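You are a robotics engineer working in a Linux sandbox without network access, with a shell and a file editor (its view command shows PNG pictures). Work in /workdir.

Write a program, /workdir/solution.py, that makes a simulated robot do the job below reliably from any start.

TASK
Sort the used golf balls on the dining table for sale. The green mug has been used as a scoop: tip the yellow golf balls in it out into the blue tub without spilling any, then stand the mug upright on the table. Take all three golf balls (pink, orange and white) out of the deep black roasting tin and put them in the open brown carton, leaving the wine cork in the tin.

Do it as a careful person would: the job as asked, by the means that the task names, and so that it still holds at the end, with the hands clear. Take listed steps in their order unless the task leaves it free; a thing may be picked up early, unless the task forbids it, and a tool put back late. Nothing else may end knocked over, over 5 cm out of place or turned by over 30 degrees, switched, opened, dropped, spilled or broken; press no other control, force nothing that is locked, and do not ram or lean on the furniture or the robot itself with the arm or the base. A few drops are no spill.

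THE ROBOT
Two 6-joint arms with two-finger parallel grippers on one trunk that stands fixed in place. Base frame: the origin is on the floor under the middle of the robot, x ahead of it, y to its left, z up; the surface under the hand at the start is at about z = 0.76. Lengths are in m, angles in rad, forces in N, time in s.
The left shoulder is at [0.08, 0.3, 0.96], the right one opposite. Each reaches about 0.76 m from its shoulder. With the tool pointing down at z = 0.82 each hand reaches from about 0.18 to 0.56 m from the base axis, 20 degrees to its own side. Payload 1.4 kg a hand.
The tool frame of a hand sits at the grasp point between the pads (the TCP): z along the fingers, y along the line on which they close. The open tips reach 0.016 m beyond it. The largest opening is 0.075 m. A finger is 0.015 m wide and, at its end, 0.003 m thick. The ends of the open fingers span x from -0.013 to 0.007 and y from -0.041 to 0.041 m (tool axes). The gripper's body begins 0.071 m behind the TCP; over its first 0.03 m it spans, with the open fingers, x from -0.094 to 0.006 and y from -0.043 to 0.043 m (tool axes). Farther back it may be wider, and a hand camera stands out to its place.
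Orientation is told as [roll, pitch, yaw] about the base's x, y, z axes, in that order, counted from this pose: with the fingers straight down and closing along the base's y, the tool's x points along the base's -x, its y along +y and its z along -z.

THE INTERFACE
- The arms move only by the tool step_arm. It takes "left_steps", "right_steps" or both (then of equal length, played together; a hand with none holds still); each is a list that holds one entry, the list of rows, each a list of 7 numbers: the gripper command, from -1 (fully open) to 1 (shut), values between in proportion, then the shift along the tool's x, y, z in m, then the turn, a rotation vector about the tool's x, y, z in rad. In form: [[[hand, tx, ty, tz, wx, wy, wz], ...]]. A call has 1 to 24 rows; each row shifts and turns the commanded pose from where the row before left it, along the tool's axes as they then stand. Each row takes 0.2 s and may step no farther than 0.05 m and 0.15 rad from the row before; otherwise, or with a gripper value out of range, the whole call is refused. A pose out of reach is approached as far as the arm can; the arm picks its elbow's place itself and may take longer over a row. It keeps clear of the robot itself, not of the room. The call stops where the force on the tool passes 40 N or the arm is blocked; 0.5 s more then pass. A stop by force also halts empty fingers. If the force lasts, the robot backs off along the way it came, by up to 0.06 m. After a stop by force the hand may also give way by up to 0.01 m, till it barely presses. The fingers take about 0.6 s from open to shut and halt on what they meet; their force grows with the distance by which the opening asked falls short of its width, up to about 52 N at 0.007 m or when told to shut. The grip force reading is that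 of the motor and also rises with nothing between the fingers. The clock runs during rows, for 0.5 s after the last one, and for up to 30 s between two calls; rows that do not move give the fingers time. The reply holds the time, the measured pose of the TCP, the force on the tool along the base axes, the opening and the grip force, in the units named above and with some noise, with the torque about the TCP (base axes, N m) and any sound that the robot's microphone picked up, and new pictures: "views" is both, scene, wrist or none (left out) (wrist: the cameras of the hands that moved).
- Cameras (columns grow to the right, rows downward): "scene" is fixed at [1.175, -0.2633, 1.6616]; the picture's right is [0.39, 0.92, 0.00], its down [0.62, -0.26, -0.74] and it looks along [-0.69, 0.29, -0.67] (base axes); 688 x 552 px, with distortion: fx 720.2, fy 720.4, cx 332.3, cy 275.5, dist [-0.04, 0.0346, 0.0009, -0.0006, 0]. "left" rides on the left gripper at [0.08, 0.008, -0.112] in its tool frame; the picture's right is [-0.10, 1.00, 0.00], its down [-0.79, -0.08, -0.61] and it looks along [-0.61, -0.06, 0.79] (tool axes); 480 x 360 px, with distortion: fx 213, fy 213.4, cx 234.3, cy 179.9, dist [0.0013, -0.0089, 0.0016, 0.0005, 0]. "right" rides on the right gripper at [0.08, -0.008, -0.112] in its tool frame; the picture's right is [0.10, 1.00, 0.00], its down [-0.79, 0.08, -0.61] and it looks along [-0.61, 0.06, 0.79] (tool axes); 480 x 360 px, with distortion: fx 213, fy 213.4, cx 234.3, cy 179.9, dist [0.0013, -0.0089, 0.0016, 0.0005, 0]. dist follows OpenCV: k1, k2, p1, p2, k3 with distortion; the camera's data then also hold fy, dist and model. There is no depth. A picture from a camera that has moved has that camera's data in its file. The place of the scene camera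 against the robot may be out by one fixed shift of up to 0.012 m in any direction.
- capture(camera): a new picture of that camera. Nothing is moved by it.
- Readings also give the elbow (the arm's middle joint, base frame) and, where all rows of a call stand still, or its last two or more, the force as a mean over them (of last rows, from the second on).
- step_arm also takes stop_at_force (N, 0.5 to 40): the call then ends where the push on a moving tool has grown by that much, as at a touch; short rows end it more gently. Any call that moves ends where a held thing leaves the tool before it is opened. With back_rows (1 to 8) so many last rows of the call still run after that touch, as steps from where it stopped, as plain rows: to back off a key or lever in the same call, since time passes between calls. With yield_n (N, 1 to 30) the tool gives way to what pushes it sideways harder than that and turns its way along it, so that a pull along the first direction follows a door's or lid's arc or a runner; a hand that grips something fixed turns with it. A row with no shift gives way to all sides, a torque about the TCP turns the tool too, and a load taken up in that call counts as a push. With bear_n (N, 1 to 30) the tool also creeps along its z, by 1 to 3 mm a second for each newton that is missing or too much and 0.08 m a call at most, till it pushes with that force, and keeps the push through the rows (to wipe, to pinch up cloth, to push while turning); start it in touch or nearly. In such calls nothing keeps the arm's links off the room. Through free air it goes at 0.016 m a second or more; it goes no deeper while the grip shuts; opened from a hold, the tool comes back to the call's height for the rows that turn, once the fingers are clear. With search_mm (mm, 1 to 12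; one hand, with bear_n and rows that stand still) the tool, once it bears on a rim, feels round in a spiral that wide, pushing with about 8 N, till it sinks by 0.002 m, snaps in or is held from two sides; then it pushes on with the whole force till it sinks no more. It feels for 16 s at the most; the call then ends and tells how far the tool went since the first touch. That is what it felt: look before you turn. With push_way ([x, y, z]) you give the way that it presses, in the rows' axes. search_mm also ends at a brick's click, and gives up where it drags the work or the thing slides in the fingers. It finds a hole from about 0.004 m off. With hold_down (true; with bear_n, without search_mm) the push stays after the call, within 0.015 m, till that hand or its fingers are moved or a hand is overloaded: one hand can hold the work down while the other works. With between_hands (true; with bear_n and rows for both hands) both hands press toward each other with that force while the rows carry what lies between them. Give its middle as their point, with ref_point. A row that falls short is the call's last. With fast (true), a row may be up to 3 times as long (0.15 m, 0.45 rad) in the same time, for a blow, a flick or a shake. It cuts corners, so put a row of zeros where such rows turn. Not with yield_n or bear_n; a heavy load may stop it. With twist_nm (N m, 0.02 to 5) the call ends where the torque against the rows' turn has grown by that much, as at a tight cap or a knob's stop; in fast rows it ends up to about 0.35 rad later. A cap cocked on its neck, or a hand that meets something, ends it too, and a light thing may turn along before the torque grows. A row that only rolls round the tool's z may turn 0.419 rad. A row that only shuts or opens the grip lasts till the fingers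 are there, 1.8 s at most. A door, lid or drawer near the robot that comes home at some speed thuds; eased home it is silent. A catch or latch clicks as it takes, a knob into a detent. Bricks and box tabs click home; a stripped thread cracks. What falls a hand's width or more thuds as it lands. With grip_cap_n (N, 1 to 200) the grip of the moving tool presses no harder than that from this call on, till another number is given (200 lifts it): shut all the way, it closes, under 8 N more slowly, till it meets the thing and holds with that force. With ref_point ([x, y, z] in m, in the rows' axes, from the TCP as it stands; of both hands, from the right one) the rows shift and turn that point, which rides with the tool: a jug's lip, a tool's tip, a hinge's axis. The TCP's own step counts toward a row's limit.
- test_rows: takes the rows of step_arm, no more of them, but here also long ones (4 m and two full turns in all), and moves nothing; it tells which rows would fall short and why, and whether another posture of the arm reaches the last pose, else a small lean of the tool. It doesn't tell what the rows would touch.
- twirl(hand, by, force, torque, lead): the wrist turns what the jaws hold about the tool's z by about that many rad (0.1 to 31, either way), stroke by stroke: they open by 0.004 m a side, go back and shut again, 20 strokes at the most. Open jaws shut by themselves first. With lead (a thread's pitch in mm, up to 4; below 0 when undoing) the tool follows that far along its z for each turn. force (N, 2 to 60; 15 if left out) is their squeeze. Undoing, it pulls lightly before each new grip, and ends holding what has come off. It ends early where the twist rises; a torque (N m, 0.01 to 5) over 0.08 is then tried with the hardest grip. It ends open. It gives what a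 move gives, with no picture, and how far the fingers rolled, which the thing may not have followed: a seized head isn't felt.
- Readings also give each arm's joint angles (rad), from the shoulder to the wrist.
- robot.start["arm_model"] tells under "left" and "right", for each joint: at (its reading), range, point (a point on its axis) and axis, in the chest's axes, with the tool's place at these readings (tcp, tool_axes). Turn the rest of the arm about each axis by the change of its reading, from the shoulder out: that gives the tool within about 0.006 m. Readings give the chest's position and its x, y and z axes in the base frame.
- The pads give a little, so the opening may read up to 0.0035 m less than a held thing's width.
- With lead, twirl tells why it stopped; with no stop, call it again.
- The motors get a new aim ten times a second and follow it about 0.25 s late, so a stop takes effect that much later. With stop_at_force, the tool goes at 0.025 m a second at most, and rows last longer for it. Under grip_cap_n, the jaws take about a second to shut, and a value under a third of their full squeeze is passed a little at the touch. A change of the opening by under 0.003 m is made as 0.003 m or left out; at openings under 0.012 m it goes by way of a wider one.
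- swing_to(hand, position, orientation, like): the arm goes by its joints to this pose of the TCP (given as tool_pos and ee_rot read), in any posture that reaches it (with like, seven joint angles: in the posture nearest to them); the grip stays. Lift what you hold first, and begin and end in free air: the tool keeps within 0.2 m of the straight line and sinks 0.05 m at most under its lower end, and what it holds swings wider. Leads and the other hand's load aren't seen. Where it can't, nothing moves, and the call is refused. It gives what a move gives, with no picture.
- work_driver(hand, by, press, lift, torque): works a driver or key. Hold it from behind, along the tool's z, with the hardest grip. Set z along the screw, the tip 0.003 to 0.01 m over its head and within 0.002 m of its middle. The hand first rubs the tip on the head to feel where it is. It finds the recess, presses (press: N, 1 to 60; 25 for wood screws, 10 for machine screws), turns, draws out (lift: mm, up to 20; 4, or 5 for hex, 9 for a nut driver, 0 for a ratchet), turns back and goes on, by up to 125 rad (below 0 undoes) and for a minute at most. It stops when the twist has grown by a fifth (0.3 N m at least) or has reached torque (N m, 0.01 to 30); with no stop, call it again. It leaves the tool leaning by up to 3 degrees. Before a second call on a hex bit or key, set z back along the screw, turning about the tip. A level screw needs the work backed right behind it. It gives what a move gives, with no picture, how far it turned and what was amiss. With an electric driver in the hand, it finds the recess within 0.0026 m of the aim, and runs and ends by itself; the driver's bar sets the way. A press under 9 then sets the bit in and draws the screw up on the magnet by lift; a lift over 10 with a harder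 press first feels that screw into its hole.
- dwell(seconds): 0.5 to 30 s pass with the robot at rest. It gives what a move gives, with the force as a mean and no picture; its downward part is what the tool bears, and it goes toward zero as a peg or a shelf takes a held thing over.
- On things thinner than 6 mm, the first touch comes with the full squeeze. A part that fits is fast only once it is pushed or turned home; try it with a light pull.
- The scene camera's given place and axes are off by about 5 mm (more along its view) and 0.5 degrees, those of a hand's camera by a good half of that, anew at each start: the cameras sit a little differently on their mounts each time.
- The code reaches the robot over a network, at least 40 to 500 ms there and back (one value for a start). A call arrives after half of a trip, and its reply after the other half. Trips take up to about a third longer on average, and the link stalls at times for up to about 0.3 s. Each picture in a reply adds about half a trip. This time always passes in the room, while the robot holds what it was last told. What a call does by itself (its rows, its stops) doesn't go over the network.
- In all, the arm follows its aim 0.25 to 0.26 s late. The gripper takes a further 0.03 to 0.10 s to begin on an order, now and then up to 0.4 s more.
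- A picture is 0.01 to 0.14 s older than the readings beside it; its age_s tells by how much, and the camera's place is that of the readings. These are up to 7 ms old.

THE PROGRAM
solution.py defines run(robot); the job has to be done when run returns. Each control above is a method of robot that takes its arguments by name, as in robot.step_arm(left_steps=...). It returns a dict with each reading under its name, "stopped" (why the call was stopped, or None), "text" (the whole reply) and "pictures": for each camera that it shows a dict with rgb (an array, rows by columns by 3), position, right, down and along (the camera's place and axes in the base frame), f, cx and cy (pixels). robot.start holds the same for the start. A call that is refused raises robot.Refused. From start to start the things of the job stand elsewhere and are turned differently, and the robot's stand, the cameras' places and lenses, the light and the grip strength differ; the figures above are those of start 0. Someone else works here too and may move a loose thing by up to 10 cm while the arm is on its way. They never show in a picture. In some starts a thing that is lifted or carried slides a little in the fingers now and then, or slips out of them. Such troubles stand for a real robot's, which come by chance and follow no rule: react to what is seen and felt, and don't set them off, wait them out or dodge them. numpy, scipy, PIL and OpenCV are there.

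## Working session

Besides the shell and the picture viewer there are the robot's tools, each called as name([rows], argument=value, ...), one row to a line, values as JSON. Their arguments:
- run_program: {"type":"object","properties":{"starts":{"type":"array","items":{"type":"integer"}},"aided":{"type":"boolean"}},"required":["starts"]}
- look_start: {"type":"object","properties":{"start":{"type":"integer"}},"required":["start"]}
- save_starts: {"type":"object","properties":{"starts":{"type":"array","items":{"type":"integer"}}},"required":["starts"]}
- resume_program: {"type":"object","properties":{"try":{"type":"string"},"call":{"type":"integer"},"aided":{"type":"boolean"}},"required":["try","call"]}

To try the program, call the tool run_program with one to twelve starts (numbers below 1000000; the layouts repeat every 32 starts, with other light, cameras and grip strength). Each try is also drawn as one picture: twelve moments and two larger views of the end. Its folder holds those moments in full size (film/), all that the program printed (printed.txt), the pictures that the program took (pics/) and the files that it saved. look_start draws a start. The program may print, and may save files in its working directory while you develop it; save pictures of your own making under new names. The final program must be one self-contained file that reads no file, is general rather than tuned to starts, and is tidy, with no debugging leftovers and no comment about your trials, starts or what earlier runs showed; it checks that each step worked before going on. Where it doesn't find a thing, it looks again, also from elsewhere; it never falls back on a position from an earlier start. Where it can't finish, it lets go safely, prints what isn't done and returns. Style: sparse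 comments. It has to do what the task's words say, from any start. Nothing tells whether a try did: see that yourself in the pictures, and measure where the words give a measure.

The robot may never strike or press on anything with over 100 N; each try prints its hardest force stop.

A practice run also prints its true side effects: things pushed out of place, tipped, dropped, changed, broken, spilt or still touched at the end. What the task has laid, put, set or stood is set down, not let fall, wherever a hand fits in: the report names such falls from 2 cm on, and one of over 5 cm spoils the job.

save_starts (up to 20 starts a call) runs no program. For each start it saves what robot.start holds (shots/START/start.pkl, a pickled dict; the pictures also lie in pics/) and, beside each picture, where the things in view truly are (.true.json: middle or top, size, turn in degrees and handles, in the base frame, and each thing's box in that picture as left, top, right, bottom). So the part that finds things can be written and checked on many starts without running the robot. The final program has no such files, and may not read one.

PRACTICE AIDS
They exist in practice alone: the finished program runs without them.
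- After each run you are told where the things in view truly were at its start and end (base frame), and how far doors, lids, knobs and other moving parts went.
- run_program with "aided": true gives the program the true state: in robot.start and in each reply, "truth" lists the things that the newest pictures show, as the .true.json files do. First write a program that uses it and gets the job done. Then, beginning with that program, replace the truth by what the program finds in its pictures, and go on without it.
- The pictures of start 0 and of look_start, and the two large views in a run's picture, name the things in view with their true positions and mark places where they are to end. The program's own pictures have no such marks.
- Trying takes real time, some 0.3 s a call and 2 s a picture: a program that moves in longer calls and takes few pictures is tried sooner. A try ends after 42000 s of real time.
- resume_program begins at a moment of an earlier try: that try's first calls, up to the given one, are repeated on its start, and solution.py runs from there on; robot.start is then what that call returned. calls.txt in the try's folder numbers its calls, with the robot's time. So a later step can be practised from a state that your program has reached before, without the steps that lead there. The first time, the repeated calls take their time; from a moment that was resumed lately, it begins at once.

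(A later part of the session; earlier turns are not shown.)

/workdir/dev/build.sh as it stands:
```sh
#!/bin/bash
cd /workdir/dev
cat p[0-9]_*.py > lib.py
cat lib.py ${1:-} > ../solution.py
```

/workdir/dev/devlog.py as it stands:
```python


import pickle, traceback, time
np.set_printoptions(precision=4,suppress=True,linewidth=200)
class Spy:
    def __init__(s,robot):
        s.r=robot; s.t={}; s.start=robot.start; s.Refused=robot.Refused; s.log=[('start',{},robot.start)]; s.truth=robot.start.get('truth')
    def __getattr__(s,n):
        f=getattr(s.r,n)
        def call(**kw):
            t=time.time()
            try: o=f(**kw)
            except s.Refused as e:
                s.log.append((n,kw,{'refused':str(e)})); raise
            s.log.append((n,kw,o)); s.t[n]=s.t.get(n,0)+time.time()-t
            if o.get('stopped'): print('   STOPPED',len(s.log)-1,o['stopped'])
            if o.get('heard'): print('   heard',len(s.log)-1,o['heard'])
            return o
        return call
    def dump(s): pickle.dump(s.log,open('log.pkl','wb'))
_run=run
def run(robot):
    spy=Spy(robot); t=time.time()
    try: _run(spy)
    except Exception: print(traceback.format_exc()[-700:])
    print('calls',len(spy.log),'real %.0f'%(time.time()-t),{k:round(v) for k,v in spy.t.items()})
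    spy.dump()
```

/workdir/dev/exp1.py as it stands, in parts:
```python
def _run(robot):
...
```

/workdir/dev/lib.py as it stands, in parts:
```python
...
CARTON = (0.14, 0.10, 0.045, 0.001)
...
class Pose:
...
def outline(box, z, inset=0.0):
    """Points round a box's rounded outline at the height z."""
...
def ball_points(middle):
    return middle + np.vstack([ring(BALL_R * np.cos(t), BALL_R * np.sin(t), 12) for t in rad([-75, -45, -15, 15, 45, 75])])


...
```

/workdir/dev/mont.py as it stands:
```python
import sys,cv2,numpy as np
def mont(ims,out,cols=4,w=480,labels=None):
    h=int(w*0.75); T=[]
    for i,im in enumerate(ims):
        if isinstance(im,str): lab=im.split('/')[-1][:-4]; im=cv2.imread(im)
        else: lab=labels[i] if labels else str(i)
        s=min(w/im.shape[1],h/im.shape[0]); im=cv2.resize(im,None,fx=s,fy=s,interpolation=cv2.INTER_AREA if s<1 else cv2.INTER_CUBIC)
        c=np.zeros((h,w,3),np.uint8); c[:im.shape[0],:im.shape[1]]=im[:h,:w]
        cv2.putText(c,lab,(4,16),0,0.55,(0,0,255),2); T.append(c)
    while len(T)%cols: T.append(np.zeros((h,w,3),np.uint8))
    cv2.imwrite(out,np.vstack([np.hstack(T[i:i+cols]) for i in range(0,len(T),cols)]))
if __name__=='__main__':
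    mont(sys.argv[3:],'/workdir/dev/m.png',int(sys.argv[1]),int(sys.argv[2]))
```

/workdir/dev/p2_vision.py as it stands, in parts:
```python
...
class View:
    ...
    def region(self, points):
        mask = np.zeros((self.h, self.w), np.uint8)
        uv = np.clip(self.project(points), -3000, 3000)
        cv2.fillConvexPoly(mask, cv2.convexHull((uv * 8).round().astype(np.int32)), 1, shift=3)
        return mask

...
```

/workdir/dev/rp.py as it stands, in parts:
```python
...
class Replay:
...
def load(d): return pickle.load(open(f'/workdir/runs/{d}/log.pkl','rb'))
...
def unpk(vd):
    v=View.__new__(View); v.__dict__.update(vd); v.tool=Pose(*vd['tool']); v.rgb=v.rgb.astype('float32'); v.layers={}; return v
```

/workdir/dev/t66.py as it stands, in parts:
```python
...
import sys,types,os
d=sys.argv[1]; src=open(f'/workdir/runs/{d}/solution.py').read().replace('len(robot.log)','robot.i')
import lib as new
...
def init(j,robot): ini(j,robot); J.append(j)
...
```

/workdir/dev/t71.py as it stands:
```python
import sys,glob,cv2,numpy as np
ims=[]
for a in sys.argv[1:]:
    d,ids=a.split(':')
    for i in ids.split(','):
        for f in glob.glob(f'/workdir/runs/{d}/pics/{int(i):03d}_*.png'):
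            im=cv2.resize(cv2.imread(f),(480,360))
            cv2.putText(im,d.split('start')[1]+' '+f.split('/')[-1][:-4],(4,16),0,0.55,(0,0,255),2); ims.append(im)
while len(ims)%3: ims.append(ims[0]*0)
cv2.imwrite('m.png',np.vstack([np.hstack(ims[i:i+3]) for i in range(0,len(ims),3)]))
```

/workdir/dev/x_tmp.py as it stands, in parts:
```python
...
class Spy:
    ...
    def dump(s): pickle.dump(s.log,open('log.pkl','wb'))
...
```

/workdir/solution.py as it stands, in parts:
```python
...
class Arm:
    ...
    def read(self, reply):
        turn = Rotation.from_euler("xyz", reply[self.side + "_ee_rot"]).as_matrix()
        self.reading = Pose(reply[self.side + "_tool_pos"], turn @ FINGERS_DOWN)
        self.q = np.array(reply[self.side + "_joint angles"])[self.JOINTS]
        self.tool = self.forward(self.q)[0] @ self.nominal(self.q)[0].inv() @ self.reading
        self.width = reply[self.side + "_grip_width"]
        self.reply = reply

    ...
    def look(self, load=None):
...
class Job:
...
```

View /workdir/runs/034_start4110/film.png

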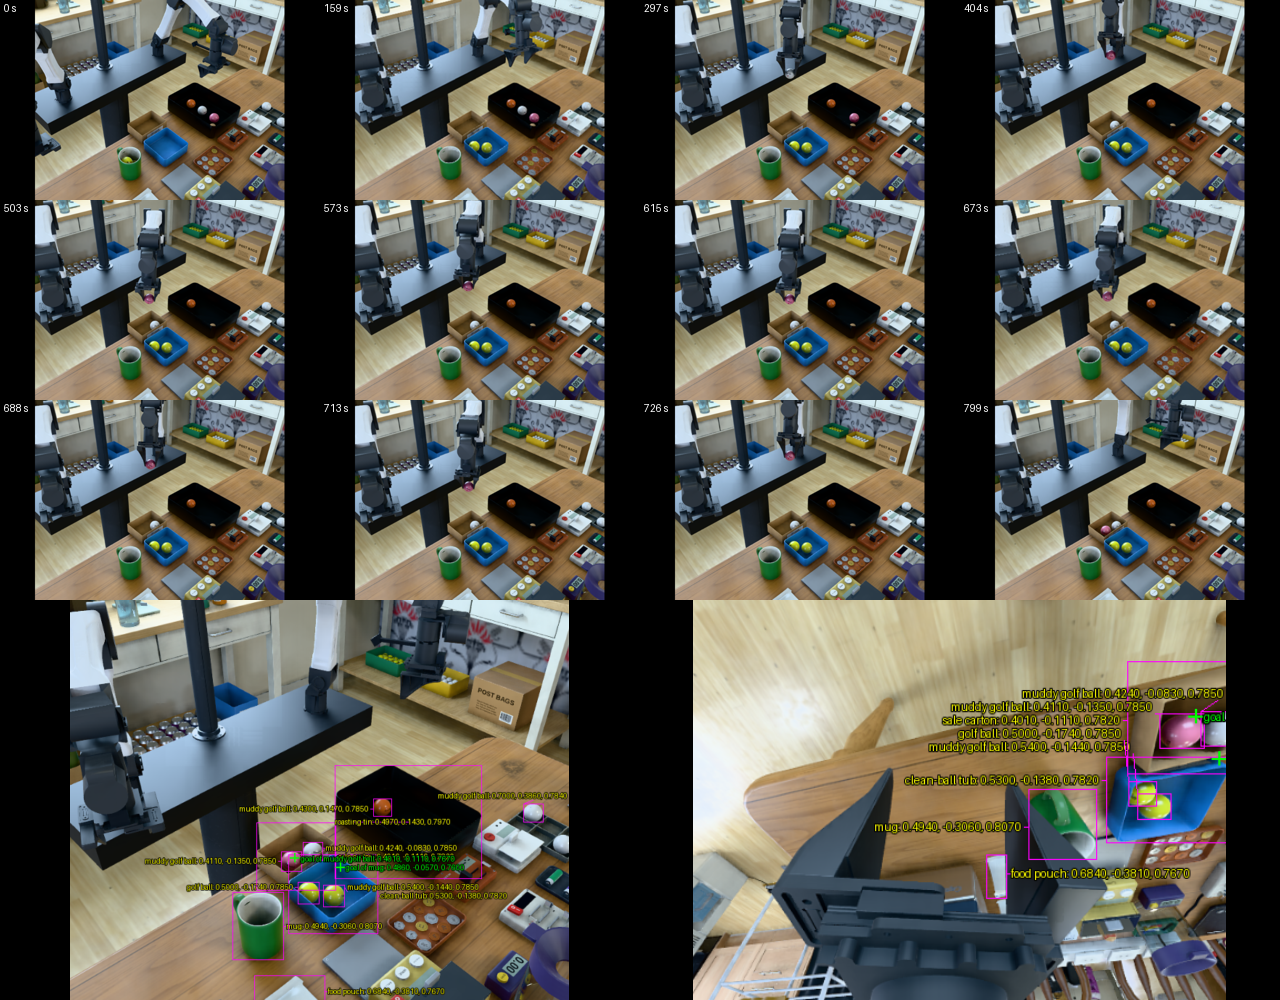

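```bash
cd /workdir/dev && cp ../solution.py final_v1.py && sed 's/            t=time.time()\n//' devlog.py > devshort.py && python - <<'E'
s=open('devlog.py').read()
s=s.replace("        def call(**kw):\n","        def call(**kw):\n            if len(s.log)>165: raise KeyError('enough')\n")
open('devshort.py','w').write(s)
E
./build.sh devshort.py; python t71.py 034_start4110:60,61,64,67,71,73,75,78,96
```

```text
(no output)
```

run_program(starts=[4110,4111,4115], aided=true)

```text
start 4110: the program ran to its end; ended at 261 s after 165 calls; force stops 0; side effects: muddy ball is still touched; picture: runs/035_start4110/film.png
truly, at the start (base frame, m): mug middle [0.496, -0.308, 0.807], turned 176.0 degrees; clean-ball tub middle [0.531, -0.14, 0.782], turned -94.0 degrees; muddy golf ball middle [0.518, -0.297, 0.788], turned -81.0 degrees; golf ball middle [0.51, -0.322, 0.822], turned 17.0 degrees; dining table top [0.486, -0.057, 0.76], turned -94.0 degrees; muddy golf ball middle [0.43, 0.147, 0.785], turned -94.0 degrees; sale carton middle [0.393, -0.11, 0.782], turned 87.0 degrees; muddy golf ball middle [0.57, 0.138, 0.785], turned -94.0 degrees; muddy golf ball middle [0.5, 0.143, 0.785], turned -94.0 degrees; roasting tin middle [0.497, 0.143, 0.797], turned -94.0 degrees; monoxide detector test button middle [0.676, 0.217, 0.797], slid to -0.0 (shut 0.0, open 0.003); wine cork middle [0.605, 0.07, 0.786], turned -94.0 degrees; monoxide detector middle [0.71, 0.244, 0.777], turned -94.0 degrees; muddy golf ball middle [0.7, 0.386, 0.784], turned -9.0 degrees; vacuum sealer stop button middle [0.623, -0.718, 0.882], slid to -0.0 (shut 0.0, open 0.003); monoxide detector battery flap middle [0.737, 0.242, 0.798], turned to -0.0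 degrees (shut 0.0, open 120.0)
truly, at the end (base frame, m): mug middle [0.494, -0.311, 0.807], turned -177.0 degrees; clean-ball tub middle [0.53, -0.135, 0.782], turned -94.0 degrees; muddy golf ball middle [0.543, -0.171, 0.785], turned -111.0 degrees; golf ball middle [0.489, -0.173, 0.785], turned 171.0 degrees; dining table top [0.486, -0.057, 0.76], turned -94.0 degrees; muddy golf ball middle [0.43, 0.147, 0.785], turned -94.0 degrees; sale carton middle [0.393, -0.11, 0.782], turned 87.0 degrees; muddy golf ball middle [0.57, 0.138, 0.785], turned -94.0 degrees; muddy golf ball middle [0.498, 0.147, 0.846], turned -110.0 degrees; roasting tin middle [0.497, 0.143, 0.797], turned -94.0 degrees; wine cork middle [0.605, 0.07, 0.786], turned -94.0 degrees; monoxide detector test button middle [0.676, 0.217, 0.797], slid to -0.0 (shut 0.0, open 0.003); battery tester middle [0.692, 0.098, 0.777], turned -94.0 degrees; battery tester contact slider middle [0.708, 0.063, 0.801], slid to 0.0 (shut 0.0, open 0.01); monoxide detector middle [0.71, 0.244, 0.777], turned -94.0 degrees; pound coin middle [0.675, -0.01, 0.765], turned -152.0 degrees
truly, parts that move: monoxide detector test button slides from 0 (shut) to 3 (open) mm: -0 at the start, -0 to -0 on the way, -0 at the end; vacuum sealer stop button slides from 0 (shut) to 3 (open) mm: -0 at the start, -0 to -0 on the way, -0 at the end; monoxide detector battery flap turns from 0 (shut) to 120 (open) degrees: -0 at the start, -0 to -0 on the way, -0 at the end; label printer freezer button slides from 0 (shut) to 3 (open) mm: -0 at the start, -0 to -0 on the way, -0 at the end; label printer wine button slides from 0 (shut) to 3 (open) mm: -0 at the start, -0 to -0 on the way, -0 at the end; label printer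 balls button slides from 0 (shut) to 3 (open) mm: -0 at the start, -0 to -0 on the way, -0 at the end; label printer power switch turns from -9 (shut) to 9 (open) degrees: -9 at the start, -9 to -9 on the way, -9 at the end; battery tester contact slider slides from 0 (shut) to 10 (open) mm: 0 at the start, 0 to 0 on the way, 0 at the end
the fingers have no room at the orange ball
the fingers have no room at the orange ball
the fingers have no room at the orange ball
the fingers have no room at the orange ball
the fingers have no room at the orange ball
the carton is not to be found
the carton is not to be found
  File "solution.py", line 1576, in fetch
    self.free_ball_hand(arm, colour, [box, self.holder(ball) or "tin"])
    ~~~~~~~~~~~~~~~~~~~^^^^^^^^^^^^^^^^^^^^^^^^^^^^^^^^^^^^^^^^^^^^^^^^
  File "solution.py", line 1582, in free_ball_hand
    return self.put(arm, colour, box)
           ~~~~~~~~^^^^^^^^^^^^^^^^^^
  File "solution.py", line 1508, in put
    view = arm.look(load)
  File "solution.py", line 952, in look
    picture = self.robot.capture(camera=self.side)["pictures"][self.side]
              ~~~~~~~~~~~~~~~~~~^^^^^^^^^^^^^^^^^^
  File "solution.py", line 1663, in call
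    if len(s.log)>165: raise KeyError('enough')
                       ^^^^^^^^^^^^^^^^^^^^^^^^
KeyError: 'enough'

calls 166 real 706 {'swing_to': 3, 'step_arm': 491, 'capture': 137}

start 4111: the program ran to its end; ended at 211 s after 131 calls; force stops 0; side effects: none; picture: runs/035_start4111/film.png
truly, at the start (base frame, m): mug middle [0.548, -0.333, 0.807], turned 176.0 degrees; clean-ball tub middle [0.595, -0.151, 0.782], turned -89.0 degrees; golf ball middle [0.562, -0.347, 0.822], turned 16.0 degrees; dining table top [0.54, -0.081, 0.76], turned -94.0 degrees; muddy golf ball middle [0.486, 0.124, 0.785], turned -94.0 degrees; sale carton middle [0.459, -0.155, 0.782], turned -94.0 degrees; muddy golf ball middle [0.626, 0.113, 0.785], turned -94.0 degrees; muddy golf ball middle [0.556, 0.118, 0.785], turned -94.0 degrees; roasting tin middle [0.553, 0.118, 0.797], turned -94.0 degrees; monoxide detector test button middle [0.732, 0.191, 0.797], slid to -0.0 (shut 0.0, open 0.003); muddy golf ball middle [0.758, 0.359, 0.784], turned -9.0 degrees; monoxide detector middle [0.767, 0.217, 0.777], turned -94.0 degrees; vacuum sealer start button middle [0.676, -0.684, 0.882], slid to -0.0 (shut 0.0, open 0.003); vacuum sealer stop button middle [0.671, -0.743, 0.882], slid to -0.0 (shut 0.0, open 0.003); monoxide detector battery flap middle [0.794, 0.215, 0.798], turned to -0.0 degrees (shut 0.0, open 120.0); to-wash tray middle [0.808, 0.329, 0.768], turned -94.0 degrees
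truly, at the end (base frame, m): mug middle [0.549, -0.339, 0.807], turned 176.0 degrees; clean-ball tub middle [0.595, -0.147, 0.782], turned -90.0 degrees; muddy golf ball middle [0.608, -0.16, 0.785], turned -85.0 degrees; golf ball middle [0.555, -0.131, 0.785], turned -54.0 degrees; dining table top [0.54, -0.081, 0.76], turned -94.0 degrees; muddy golf ball middle [0.477, -0.179, 0.785], turned -107.0 degrees; sale carton middle [0.461, -0.152, 0.782], turned -95.0 degrees; muddy golf ball middle [0.443, -0.149, 0.785], turned -83.0 degrees; muddy golf ball middle [0.482, -0.13, 0.785], turned -123.0 degrees; roasting tin middle [0.553, 0.118, 0.797], turned -94.0 degrees
truly, parts that move: monoxide detector test button slides from 0 (shut) to 3 (open) mm: -0 at the start, -0 to -0 on the way, -0 at the end; vacuum sealer start button slides from 0 (shut) to 3 (open) mm: -0 at the start, -0 to -0 on the way, -0 at the end; vacuum sealer stop button slides from 0 (shut) to 3 (open) mm: -0 at the start, -0 to -0 on the way, -0 at the end; monoxide detector battery flap turns from 0 (shut) to 120 (open) degrees: -0 at the start, -0 to -0 on the way, -0 at the end; label printer balls button slides from 0 (shut) to 3 (open) mm: -0 at the start, -0 to -0 on the way, -0 at the end; label printer wine button slides from 0 (shut) to 3 (open) mm: -0 at the start, -0 to -0 on the way, -0 at the end; label printer power switch turns from -9 (shut) to 9 (open) degrees: -9 at the start, -9 to -9 on the way, -9 at the end; label printer freezer button slides from 0 (shut) to 3 (open) mm: -0 at the start, -0 to -0 on the way, -0 at the end
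Done.
calls 132 real 520 {'swing_to': 3, 'step_arm': 432, 'capture': 61}

start 4115: the program ran to its end; ended at 182 s after 113 calls; force stops 0; side effects: none; picture: runs/035_start4115/film.png
truly, at the start (base frame, m): mug middle [0.551, -0.281, 0.807], turned 180.0 degrees; clean-ball tub middle [0.585, -0.108, 0.782], turned -178.0 degrees; muddy golf ball middle [0.572, -0.269, 0.788], turned -77.0 degrees; golf ball middle [0.566, -0.294, 0.822], turned 20.0 degrees; dining table top [0.524, -0.031, 0.76], turned -90.0 degrees; muddy golf ball middle [0.455, 0.169, 0.785], turned -90.0 degrees; sale carton middle [0.449, -0.111, 0.782], turned -90.0 degrees; muddy golf ball middle [0.595, 0.169, 0.785], turned -90.0 degrees; muddy golf ball middle [0.525, 0.169, 0.785], turned -90.0 degrees; roasting tin middle [0.522, 0.169, 0.797], turned -90.0 degrees; monoxide detector test button middle [0.695, 0.255, 0.797], slid to -0.0 (shut 0.0, open 0.003); wine cork middle [0.635, 0.104, 0.786], turned -90.0 degrees; monoxide detector middle [0.728, 0.284, 0.777], turned -90.0 degrees; muddy golf ball middle [0.709, 0.425, 0.784], turned -5.0 degrees; monoxide detector battery flap middle [0.755, 0.284, 0.798], turned to -0.0 degrees (shut 0.0, open 120.0); food pouch middle [0.744, -0.341, 0.767]
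truly, at the end (base frame, m): mug middle [0.55, -0.284, 0.807], turned -178.0 degrees; clean-ball tub middle [0.585, -0.103, 0.782], turned -177.0 degrees; muddy golf ball middle [0.617, -0.083, 0.785], turned 45.0 degrees; golf ball middle [0.561, -0.064, 0.785], turned 90.0 degrees; dining table top [0.524, -0.031, 0.76], turned -90.0 degrees; muddy golf ball middle [0.469, -0.083, 0.785], turned -88.0 degrees; sale carton middle [0.449, -0.111, 0.782], turned -90.0 degrees; muddy golf ball middle [0.431, -0.107, 0.785], turned -82.0 degrees; muddy golf ball middle [0.468, -0.136, 0.785], turned -95.0 degrees; roasting tin middle [0.522, 0.169, 0.797], turned -90.0 degrees; monoxide detector test button middle [0.695, 0.255, 0.797], slid to -0.0 (shut 0.0, open 0.003); muddy golf ball middle [0.709, 0.425, 0.784], turned -5.0 degrees
truly, parts that move: monoxide detector test button slides from 0 (shut) to 3 (open) mm: -0 at the start, -0 to -0 on the way, -0 at the end; monoxide detector battery flap turns from 0 (shut) to 120 (open) degrees: -0 at the start, -0 to -0 on the way, -0 at the end; label printer balls button slides from 0 (shut) to 3 (open) mm: -0 at the start, -0 to -0 on the way, -0 at the end; label printer wine button slides from 0 (shut) to 3 (open) mm: -0 at the start, -0 to -0 on the way, -0 at the end; label printer power switch turns from -9 (shut) to 9 (open) degrees: -9 at the start, -9 to -9 on the way, -9 at the end; label printer freezer button slides from 0 (shut) to 3 (open) mm: -0 at the start, -0 to -0 on the way, -0 at the end; battery tester contact slider slides from 0 (shut) to 10 (open) mm: 0 at the start, 0 to 0 on the way, 0 at the end
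Done.
calls 114 real 450 {'swing_to': 2, 'step_arm': 378, 'capture': 47}
```

View /workdir/dev/m.png

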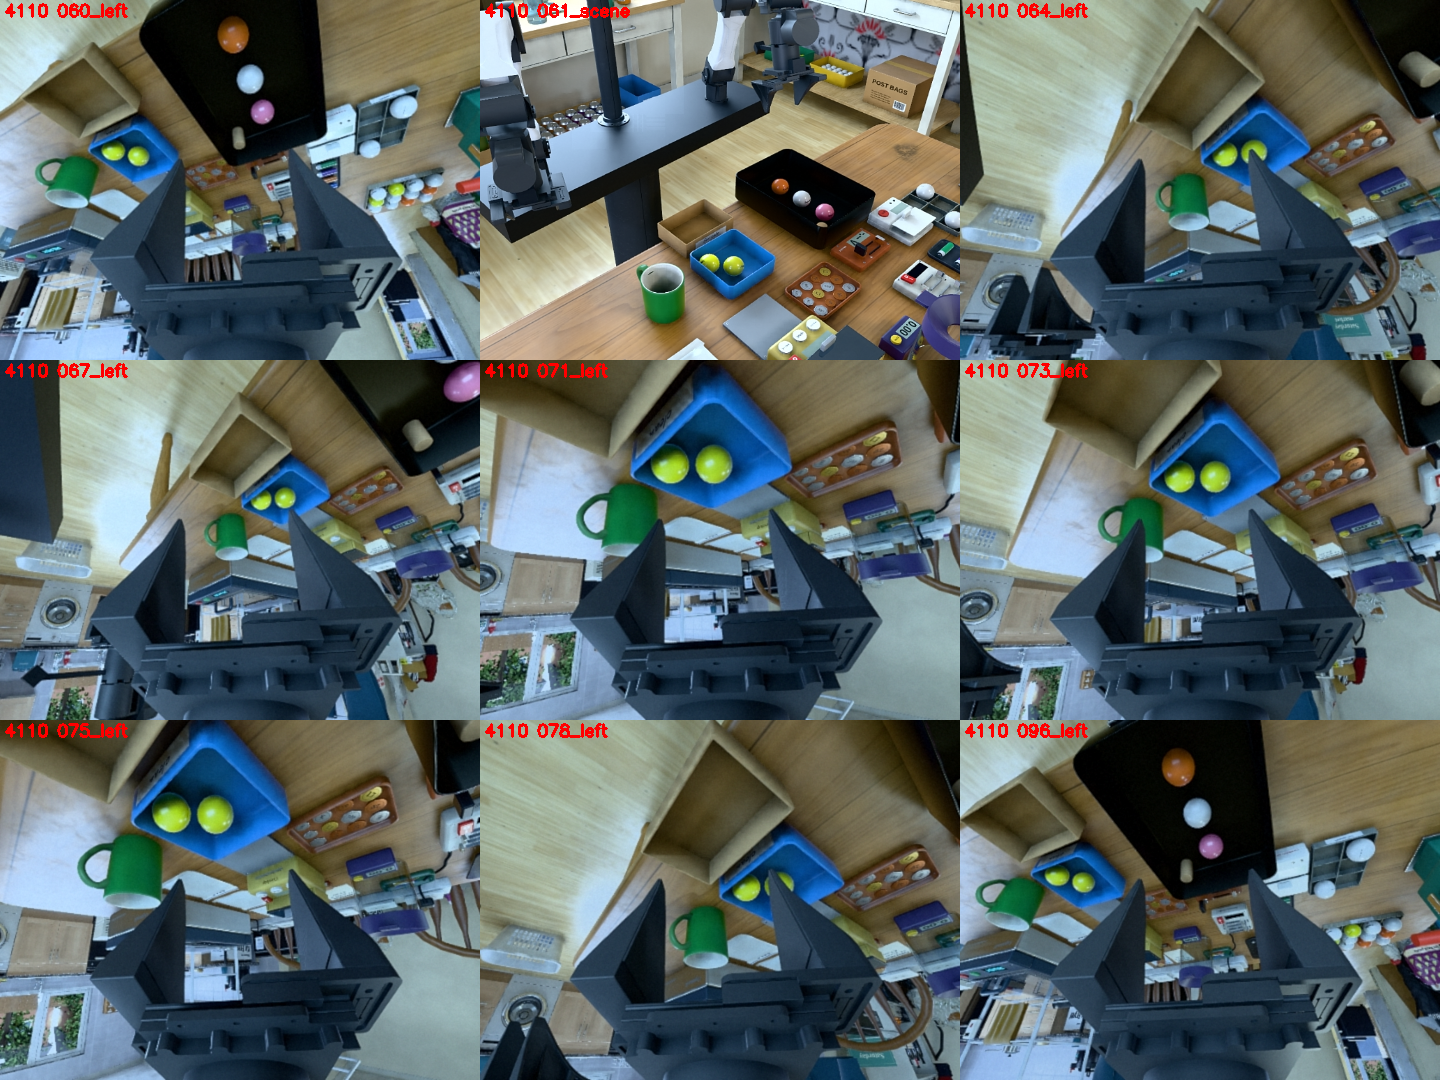

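```bash
cd /workdir/dev && cat dv.py | head -60; timeout 550 python rp.py 035_start4110 2>&1 | cut -c1-150 | awk '$1>=40 || NR<3' | head -90
```

```text
import sys; sys.path.insert(0,'/workdir/dev')
import pickle, json
import lib
from lib import *
from mont import mont
np.set_printoptions(precision=4,suppress=True,linewidth=170)
def start(i): return pickle.load(open(f'/workdir/shots/{i}/start.pkl','rb'))
def true(i): return json.load(open(f'/workdir/shots/{i}/pics/000_scene.true.json'))['things']
def toolpose(o,k): return Pose(o[k+'_tool_pos'],Rotation.from_euler('xyz',o[k+'_ee_rot']).as_matrix()@FINGERS_DOWN)
def mkview(o,k): return View(o['pictures'][k]) if k=='scene' else View(o['pictures'][k],toolpose(o,k),o[k+'_grip_width'])
def tpose(T,name):
    o=[t for t in T if t['name']==name][0]; y=rad(o['yaw']); c=np.array(o['centre'])
    if name=='mug': c=c-0.019*heading(y)
    if name=='roasting tin': y+=np.pi/2
    return standing(c[0],c[1],y)
def show(v,pts,s=3,pad=25,crop=True,hid=True):
    im=v.rgb[:,:,::-1].astype('uint8').copy()
    if hid: im[(v.hidden>0)&(cv2.erode(v.hidden,np.ones((3,3)))==0)]=(0,255,255)
    uv=v.project(pts); im=cv2.resize(im,None,fx=s,fy=s,interpolation=cv2.INTER_CUBIC)
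    for u in np.clip(uv,-999,9999): cv2.circle(im,(int(round((u[0]+.5)*s-.5)),int(round((u[1]+.5)*s-.5))),1,(255,0,255),-1)
    if crop:
        a=(np.clip(uv.min(0)-pad,0,[v.w-30,v.h-30])*s).astype(int); b=(np.clip(uv.max(0)+pad,30,[v.w,v.h])*s).astype(int); im=im[a[1]:b[1],a[0]:b[0]]
    return im
class Fake:
    def __init__(s,st): s.start=st
def aims(log,side):
    A=Arm(Fake(log[0][2]),side); aim=A.aim; out=[]
    for i,(n,kw,o) in enumerate(log):
        if n=='step_arm' and side+'_steps' in kw:
            for r in kw[side+'_steps'][0]: aim=aim@Pose(r[1:4],rot(r[4:7]))
            A.read(o)
            if o['stopped']: aim=A.tool
            out.append((i,aim,A.tool,A.q.copy(),A.width,o))
    return A,out
## 035_start4110
6 locate [-4. 10.  1.] [ 1.  -3.4  1.1]
46 refit mug err [-1.  9. -6.] -1.0 met 0.95 seen 1.00 lean [0.5 0.4]
46 contents None
50 locate [ 2. -4.  2.] [ 2.4 -2.5 -1.2]
50 left learn [ 1.5 -0.9  0.9 -1.1  3.  -0.5] [ 0. -0.  0.  2. -2.] res [0]
50 refit carton err [-5. -2.  1.] 3.1 met 0.51 seen 1.00 lean [-0.8  1.8]
50 carton NONE
50 orange [1. 2. 0.] in tool [ 59.6   6.8 241.4]
50 white [0. 0. 1.] in tool [ -3.7  27.8 260.5]
50 pink [-0.  0.  0.] in tool [-67.4  49.  280.5]
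53 locate [ 3. -3. 11.] [3.6 2.2 0.1]
53 left learn [ 2.4 -1.4  0.7  0.4  2.8  0.4] [-1. -0.  0. 13.  4.] res [4, 13]
53 refit carton err [11.  7. -3.] -0.9 met 0.52 seen 1.00 lean [ 1.9 -0.2]
53 carton NONE
53 orange 
53 white 
53 pink 
55 refit tub err [-0.  2.  8.] 1.1 met 1.00 seen 1.00 lean [ 0.2 -1.1]
55 yellow [  5. -10.   1.] in tool [ 13.7 -62.5 136.2]
57 refit carton err [-2.  1.  7.] -0.2 met 0.48 seen 0.97 lean [-1.4  0.5]
57 carton NONE
60 refit carton err [11.  7. -2.] -1.4 met 0.55 seen 1.00 lean [2.1 0.3]
60 carton NONE
63 refit carton err [14.  9. -6.] -1.1 met 0.55 seen 1.00 lean [ 2.2 -0.2]
63 carton NONE
66 refit carton err [-1.  6.  1.] -0.2 met 0.49 seen 1.00 lean [-0.4 -0.1]
66 carton NONE
69 refit carton err [-0.  6.  1.] 0.3 met 0.48 seen 1.00 lean [-0.9 -0.4]
69 carton NONE
72 refit carton err [ 1.  7. -5.] -0.2 met 0.44 seen 1.00 lean [-0.3 -0.3]
72 carton NONE
75 refit tin err [ 6. -0.  2.] -0.2 met 1.00 seen 0.84 lean [-0.7 -0.7]
75 cork [array([-166.,   76.,   -2.])]
75 orange [2. 2. 1.] in tool [ 50.  -15.6 211.1]
75 white [1. 2. 1.] in tool [-14.7   3.1 228.4]
75 pink [1. 2. 0.] in tool [-79.2  21.8 246.5]
75 plan [0.429 0.151 0.789] yaw -22 lean 10 room 0.000
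75 plan [0.429 0.151 0.789] yaw -22 lean 10 room 0.000
75 plan [0.425 0.156 0.817] yaw -21 lean 20 room 0.000
the fingers have no room at the orange ball
79 refit tin err [ 7. -1.  2.] -0.2 met 1.00 seen 0.85 lean [-0.7 -0.8]
79 cork [array([-166.,   77.,   -2.])]
79 orange [2. 2. 1.] in tool [ 53.4 -16.3 212.2]
79 white [2. 1. 1.] in tool [-11.3   2.3 229.5]
79 pink [1. 2. 0.] in tool [-75.9  21.  247.8]
79 plan [0.429 0.15  0.789] yaw -22 lean 10 room 0.000
79 plan [0.429 0.15  0.789] yaw -22 lean 10 room 0.000
79 plan [0.425 0.156 0.817] yaw -22 lean 20 room 0.000
the fingers have no room at the orange ball
83 refit tin err [ 7. -1.  2.] -0.2 met 0.99 seen 0.85 lean [-0.7 -0.8]
83 cork [array([-166.,   76.,   -2.])]
83 orange [2. 2. 1.] in tool [ 53.4 -16.4 212.2]
83 white [2. 1. 1.] in tool [-11.3   2.3 229.6]
83 pink [1. 2. 0.] in tool [-76.   20.9 247.8]
83 plan [0.429 0.15  0.789] yaw -22 lean 10 room 0.000
83 plan [0.429 0.15  0.789] yaw -22 lean 10 room 0.000
83 plan [0.425 0.156 0.816] yaw -22 lean 20 room 0.000
the fingers have no room at the orange ball
87 refit tin err [ 7. -1.  2.] -0.2 met 0.99 seen 0.85 lean [-0.7 -0.8]
87 cork [array([-166.,   76.,   -2.])]
87 orange [2. 2. 1.] in tool [ 53.4 -16.3 212.2]
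87 white [2. 1. 1.] in tool [-11.3   2.3 229.5]
87 pink [1. 1. 0.] in tool [-76.   20.9 247.8]
87 plan [0.429 0.15  0.789] yaw -22 lean 10 room 0.000
87 plan [0.429 0.15  0.789] yaw -22 lean 10 room 0.000
87 plan [0.425 0.156 0.816] yaw -22 lean 20 room 0.000
the fingers have no room at the orange ball
91 refit tin err [ 7. -1.  2.] -0.2 met 0.99 seen 0.85 lean [-0.7 -0.8]
91 cork [array([-166.,   77.,   -2.])]
91 orange [2. 2. 1.] in tool [ 53.4 -16.3 212.2]
91 white [2. 1. 1.] in tool [-11.3   2.3 229.5]
91 pink [1. 2. 0.] in tool [-76.   20.9 247.9]
91 plan [0.429 0.15  0.789] yaw -22 lean 10 room 0.000
91 plan [0.429 0.15  0.789] yaw -22 lean 10 room 0.000
91 plan [0.425 0.156 0.816] yaw -22 lean 20 room 0.000
the fingers have no room at the orange ball
95 refit tin err [ 7. -1.  2.] -0.2 met 0.99 seen 0.85 lean [-0.7 -0.8]
95 cork [array([-166.,   76.,   -2.])]
95 white [1. 1. 1.] in tool [-11.2   1.7 229.5]
95 pink [1. 1. 0.] in tool [-75.9  20.3 247.8]
95 plan [0.498 0.145 0.789] yaw -4 lean 10 room 0.024
97 white [ 8. -2.  5.] in tool [ 3.1 -3.3 69.9]
100 white [10. -3.  6.] in tool [-4.4 -2.   4.1]
103 plan [ 0.408 -0.081  0.793] yaw -2 lean 30 room 0.004
108 refit carton err [ 9. -7.  1.] -0.1 met 0.54 seen 0.79 lean [-0.2 -0.7]
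110 refit carton err [13.  9. -3.] -1.0 met 0.55 seen 0.87 lean [ 2.9 -0.2]
110 carton err [13.  9. -3.] -1.0 met 0.57 seen 0.88 lean [ 2.8 -0.3]
110 orange 
110 pink 
```

```bash
cd /workdir/dev && cat > t72.py <<'E'
from dv import *
import glob
def grip(f):
    im=cv2.imread(f)[:,:,::-1].astype('float32')
    return np.median(im[290:345,170:330].reshape(-1,3),0), im.reshape(-1,3).mean(0), im[290:345,170:330].reshape(-1,3).mean(0)
rows=[]
for d in sorted(glob.glob('/workdir/runs/03[2-4]_*')):
    s=d.split('start')[1]
    for k in ('left','right'):
        c=[grip(f) for f in sorted(glob.glob(d+f'/pics/*_{k}.png'))[:24]]
        g=np.array([x[2] for x in c]); w=np.array([x[1] for x in c])
        rg,bg=g[:,0]/g[:,1],g[:,2]/g[:,1]
        s+=f" | {k[0]} r/g {rg.min():.2f} {np.median(rg):.2f} {rg.max():.2f} b/g {bg.min():.2f} {np.median(bg):.2f} {bg.max():.2f} all {np.median(w[:,0]/w[:,1]):.2f} {np.median(w[:,2]/w[:,1]):.2f}"
    print(s)
E
python t72.py
```

```text
2049 | l r/g 0.62 0.68 0.75 b/g 1.23 1.28 1.33 all 1.02 0.93 | r r/g 0.68 0.73 0.75 b/g 1.22 1.29 1.36 all 0.90 0.92
2054 | l r/g 0.61 0.70 0.75 b/g 1.19 1.22 1.30 all 0.98 0.91 | r r/g 0.69 0.73 0.75 b/g 1.19 1.28 1.31 all 0.92 0.90
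2057 | l r/g 0.66 0.71 0.78 b/g 1.23 1.28 1.35 all 0.97 0.95 | r r/g 0.73 0.75 0.78 b/g 1.22 1.30 1.36 all 0.90 0.94
2061 | l r/g 0.61 0.68 0.77 b/g 1.26 1.33 1.41 all 1.05 0.91 | r r/g 0.67 0.75 0.77 b/g 1.23 1.35 1.41 all 0.91 0.95
2064 | l r/g 0.58 0.72 0.74 b/g 1.22 1.24 1.38 all 1.02 0.90 | r r/g 0.64 0.75 0.79 b/g 1.20 1.29 1.41 all 0.95 0.88
2068 | l r/g 0.64 0.76 0.80 b/g 1.17 1.19 1.31 all 1.01 0.90 | r r/g 0.70 0.73 0.80 b/g 1.25 1.30 1.33 all 0.91 0.91
2072 | l r/g 0.60 0.69 0.76 b/g 1.19 1.24 1.33 all 0.97 0.91 | r r/g 0.72 0.79 0.80 b/g 1.14 1.20 1.22 all 0.93 0.90
2073 | l r/g 0.62 0.71 0.76 b/g 1.21 1.24 1.32 all 0.99 0.92 | r r/g 0.68 0.73 0.75 b/g 1.18 1.25 1.31 all 0.89 0.90
2076 | l r/g 0.63 0.69 0.75 b/g 1.23 1.27 1.34 all 1.00 0.91 | r r/g 0.75 0.79 0.80 b/g 1.15 1.22 1.25 all 0.96 0.87
2078 | l r/g 0.70 0.78 0.82 b/g 1.18 1.21 1.29 all 1.01 0.92 | r r/g 0.77 0.80 0.85 b/g 1.21 1.26 1.30 all 0.92 0.91
4096 | l r/g 0.59 0.70 0.75 b/g 1.16 1.19 1.27 all 0.99 0.87 | r r/g 0.68 0.73 0.79 b/g 1.19 1.24 1.26 all 0.91 0.87
4097 | l r/g 0.70 0.75 0.79 b/g 1.23 1.27 1.31 all 0.99 0.96 | r r/g 0.79 0.82 0.90 b/g 1.18 1.21 1.27 all 0.96 0.90
4098 | l r/g 0.64 0.72 0.76 b/g 1.20 1.22 1.30 all 1.02 0.89 | r r/g 0.71 0.77 0.81 b/g 1.20 1.27 1.31 all 0.93 0.90
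4099 | l r/g 0.62 0.72 0.76 b/g 1.20 1.23 1.32 all 0.99 0.91 | r r/g 0.68 0.75 0.76 b/g 1.19 1.26 1.31 all 0.90 0.90
4100 | l r/g 0.55 0.65 0.73 b/g 1.22 1.26 1.37 all 0.99 0.91 | r r/g 0.69 0.73 0.81 b/g 1.21 1.25 1.29 all 0.93 0.87
4101 | l r/g 0.64 0.74 0.79 b/g 1.14 1.17 1.26 all 1.04 0.86 | r r/g 0.72 0.75 0.80 b/g 1.18 1.24 1.29 all 0.96 0.85
4102 | l r/g 0.68 0.74 0.80 b/g 1.17 1.23 1.28 all 1.02 0.90 | r r/g 0.77 0.81 0.87 b/g 1.19 1.25 1.30 all 0.94 0.89
4103 | l r/g 0.66 0.73 0.78 b/g 1.23 1.29 1.36 all 1.01 0.93 | r r/g 0.73 0.78 0.82 b/g 1.25 1.33 1.40 all 0.93 0.92
4104 | l r/g 0.63 0.70 0.77 b/g 1.19 1.24 1.30 all 0.99 0.90 | r r/g 0.69 0.72 0.79 b/g 1.24 1.28 1.32 all 0.88 0.93
4105 | l r/g 0.60 0.67 0.74 b/g 1.29 1.37 1.46 all 0.98 0.96 | r r/g 0.68 0.72 0.77 b/g 1.25 1.38 1.43 all 0.93 0.93
4106 | l r/g 0.60 0.69 0.76 b/g 1.17 1.21 1.28 all 0.97 0.88 | r r/g 0.64 0.72 0.75 b/g 1.22 1.26 1.30 all 0.88 0.92
4107 | l r/g 0.67 0.73 0.78 b/g 1.18 1.21 1.27 all 1.01 0.92 | r r/g 0.69 0.73 0.76 b/g 1.20 1.22 1.26 all 0.89 0.90
4108 | l r/g 0.73 0.76 0.81 b/g 1.22 1.27 1.30 all 1.03 0.92 | r r/g 0.76 0.80 0.83 b/g 1.19 1.27 1.32 all 0.91 0.92
4109 | l r/g 0.75 0.80 0.83 b/g 1.18 1.21 1.24 all 1.03 0.91 | r r/g 0.80 0.85 0.86 b/g 1.12 1.21 1.24 all 0.96 0.89
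4110 | l r/g 0.53 0.59 0.64 b/g 1.31 1.36 1.42 all 0.88 1.00 | r r/g 0.75 0.80 0.81 b/g 1.14 1.20 1.26 all 0.95 0.89
4111 | l r/g 0.65 0.71 0.77 b/g 1.20 1.25 1.30 all 1.02 0.90 | r r/g 0.69 0.79 0.81 b/g 1.21 1.33 1.42 all 0.93 0.96
4112 | l r/g 0.66 0.77 0.80 b/g 1.14 1.16 1.24 all 1.03 0.88 | r r/g 0.75 0.78 0.83 b/g 1.18 1.21 1.26 all 0.92 0.90
4113 | l r/g 0.72 0.78 0.82 b/g 1.14 1.16 1.21 all 1.03 0.88 | r r/g 0.72 0.75 0.78 b/g 1.18 1.23 1.27 all 0.92 0.88
4114 | l r/g 0.64 0.71 0.79 b/g 1.23 1.29 1.35 all 1.01 0.93 | r r/g 0.72 0.74 0.77 b/g 1.22 1.32 1.37 all 0.92 0.93
4115 | l r/g 0.62 0.69 0.76 b/g 1.17 1.21 1.27 all 1.02 0.88 | r r/g 0.65 0.67 0.74 b/g 1.20 1.27 1.33 all 0.88 0.90
4116 | l r/g 0.53 0.62 0.72 b/g 1.24 1.30 1.38 all 1.01 0.89 | r r/g 0.62 0.73 0.75 b/g 1.17 1.26 1.33 all 0.92 0.87
4117 | l r/g 0.67 0.73 0.79 b/g 1.17 1.23 1.28 all 1.05 0.88 | r r/g 0.66 0.75 0.84 b/g 1.18 1.23 1.30 all 0.93 0.87
```

```bash
cd /workdir/dev && ls -d ../runs/*/log.pkl | sed 's/.*runs.//;s/.log.pkl//' | tail -62 | tr '\n' ' '; cat > t73.py <<'E'
# collect calibrated hand views (with the job's belief and truth) by replaying runs with their own solution
import sys,types,os,io,contextlib
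d=sys.argv[1]; src=open(f'/workdir/runs/{d}/solution.py').read()
lib=types.ModuleType('lib'); exec(src,lib.__dict__); sys.modules['lib']=lib
from rp import *
cv2.setNumThreads(1)
log=load(d); r=Replay(log); out=[]; look=lib.Arm.look; J=[]; init=lib.Job.__init__
def ini(s,*a): J.append(s); init(s,*a)
def lk(arm,load=None):
    v=look(arm,load); vd=dict(v.__dict__); vd['tool']=(v.tool.p,v.tool.R); vd['rgb']=log[r.i][2]['pictures'][arm.side]['rgb']; vd['layers']={}
    j=J[0]; f=sys._getframe(1)
    out.append(dict(run=d,i=r.i,side=arm.side,v=vd,width=arm.width,why=f.f_code.co_name,name=f.f_locals.get('name') or f.f_locals.get('box'),colour=f.f_locals.get('colour'),places={k:(p.p,p.R) for k,p in j.places.items()},balls={k:list(p) for k,p in j.balls.items()},tipped=j.tipped,held=None if j.held is None else (j.held.p,j.held.R),truth=log[r.i][2].get('truth')))
    return v
lib.Arm.look=lk; lib.Job.__init__=ini
try:
    with contextlib.redirect_stdout(io.StringIO()): lib._run(r)
except (Done,Exception) as e: print(d,'ended',repr(e))
print(d,len(out),r.i,len(log)); os.makedirs('/workdir/dev/vw',exist_ok=True); pickle.dump(out,open(f'/workdir/dev/vw/{d}.pkl','wb'))
E
echo; time (ls -d ../runs/03[25]_*/log.pkl | sed 's/.*runs.//;s/.log.pkl//' | OMP_NUM_THREADS=1 xargs -P2 -n1 python t73.py)
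```

```text
020_start113 020_start70106 021_start102 021_start109 021_start112 021_start113 021_start14 021_start15 021_start194816 021_start231119 021_start29 021_start30006 021_start400002 021_start70001 022_start102 022_start113 022_start231119 022_start30006 022_start400002 022_start70001 023_start113 023_start231119 023_start30006 023_start70001 024_start113 024_start231119 024_start30006 025_start1025 025_start1026 025_start1028 025_start1033 025_start1035 025_start1039 025_start1043 025_start1046 025_start1047 025_start1050 025_start1051 025_start1055 026_start1025 026_start1050 027_start1025 027_start1028 028_start1025 029_start1025 029_start1028 030_start1025 030_start1028 031_start1025 032_start2049 032_start2054 032_start2057 032_start2061 032_start2064 032_start2068 032_start2072 032_start2073 032_start2076 032_start2078 035_start4110 035_start4111 035_start4115 
032_start2054 31 113 114
032_start2049 30 113 114
032_start2061 30 114 115
032_start2057 31 117 118
032_start2064 30 118 119
032_start2068 31 114 115
032_start2072 31 124 125
032_start2073 30 113 114
032_start2076 31 114 115
032_start2078 33 117 118
035_start4111 34 131 132
035_start4115 30 113 114
035_start4110 ended Done()
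035_start4110 48 166 166
real	2m52.918s
user	5m21.449s
sys	0m3.557s
```

```bash
cd /workdir/dev && (ls -d ../runs/025_*/log.pkl ../runs/021_*/log.pkl | sed 's/.*runs.//;s/.log.pkl//' | OMP_NUM_THREADS=1 timeout 560 xargs -P2 -n1 python t73.py 2>&1 | cut -c1-60 | tr '\n' ';')
```

```text
021_start109 30 121 122;021_start102 32 121 122;021_start112 39 137 138;021_start113 40 141 142;021_start14 38 127 128;021_start15 42 143 144;021_start194816 31 109 110;021_start231119 33 137 138;021_start29 30 109 110;021_start30006 60 221 222;021_start400002 31 124 125;021_start70001 31 118 119;025_start1026 31 132 133;025_start1025 78 296 297;025_start1028 30 110 111;025_start1033 31 117 118;025_start1039 31 117 118;025_start1035 31 122 123;025_start1043 30 109 110;025_start1046 31 118 119;025_start1047 32 131 132;025_start1050 30 115 116;025_start1051 31 125 126;025_start1055 31 121 122;
```

```bash
cd /workdir/dev && cat > t74.py <<'E'
from rp import *
import glob
R=[]
for f in sorted(glob.glob('vw/*.pkl')):
    for e in pickle.load(open(f,'rb')):
        v=unpk(e['v'])
        m=v.region(v.tool@[[0.0,y,z] for y in (-.03,.03) for z in (-.072,-.10)])>0
        g=v.rgb[m].mean(0); row=[*np.log(g/g[1])[[0,2]],g[1]]
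        w=[np.nan]*2
        if e['why']=='inspect' and e['name']=='tin' and e['balls']['white'] and e['balls']['white'][0][1]>0.08:
            p=e['balls']['white'][0]; mm=v.region(p+0.5*(ball_points(p)-p))>0; c=v.rgb[mm].mean(0); w=np.log(c/c[1])[[0,2]]
        cc=[np.nan]*2
        if e['why'] in('inspect','calibrate') and e['name']=='carton' and 'carton' in e['places']:
            P=Pose(*e['places']['carton']); mm=v.region(P@outline(CARTON,CARTON[2]))>v.hidden; c=np.median(np.log((v.rgb[mm]+1)/(v.rgb[mm][:,1:2]+1)),0); cc=c[[0,2]]
        R.append([*row,*w,*cc])
R=np.array(R); print(len(R),np.exp(np.percentile(R[:,:2],[0,1,10,50,90,99,100],axis=0)).T.round(2),np.percentile(R[:,2],[0,10,50,90,100]))
for name,o in (('white',3),('carton',5)):
    for k in (0,1):
        ok=~np.isnan(R[:,o]); a,b=np.polyfit(R[ok,k],R[ok,o+k],1)
        print(name,'rb'[k],ok.sum(),'slope %.2f'%a,'mean %.2f sd %.3f -> %.3f'%(R[ok,o+k].mean(),R[ok,o+k].std(),(R[ok,o+k]-a*R[ok,k]-b).std()))
im=v.rgb[:,:,::-1].astype('uint8').copy(); im[m&(cv2.erode(m.astype('uint8'),np.ones((3,3)))==0)]=(0,0,255); cv2.imwrite('m.png',im)
E
python t74.py
```

```text
1274 [[0.59 0.6  0.68 0.75 0.81 0.94 1.01]
 [1.04 1.1  1.17 1.23 1.31 1.37 1.4 ]] [19.858  36.143  52.8561 68.4684 97.5087]
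white r 83 slope 0.61 mean -0.11 sd 0.084 -> 0.073
white b 83 slope 1.36 mean 0.07 sd 0.121 -> 0.109
carton r 140 slope 0.79 mean 0.24 sd 0.100 -> 0.077
carton b 140 slope 0.86 mean -0.54 sd 0.151 -> 0.146/workdir/dev/t74.py:11: RuntimeWarning: Mean of empty slice.
  p=e['balls']['white'][0]; mm=v.region(p+0.5*(ball_points(p)-p))>0; c=v.rgb[mm].mean(0); w=np.log(c/c[1])[[0,2]]
numpy/_core/_methods.py:136: RuntimeWarning: invalid value encountered in divide
  ret = um.true_divide(
```

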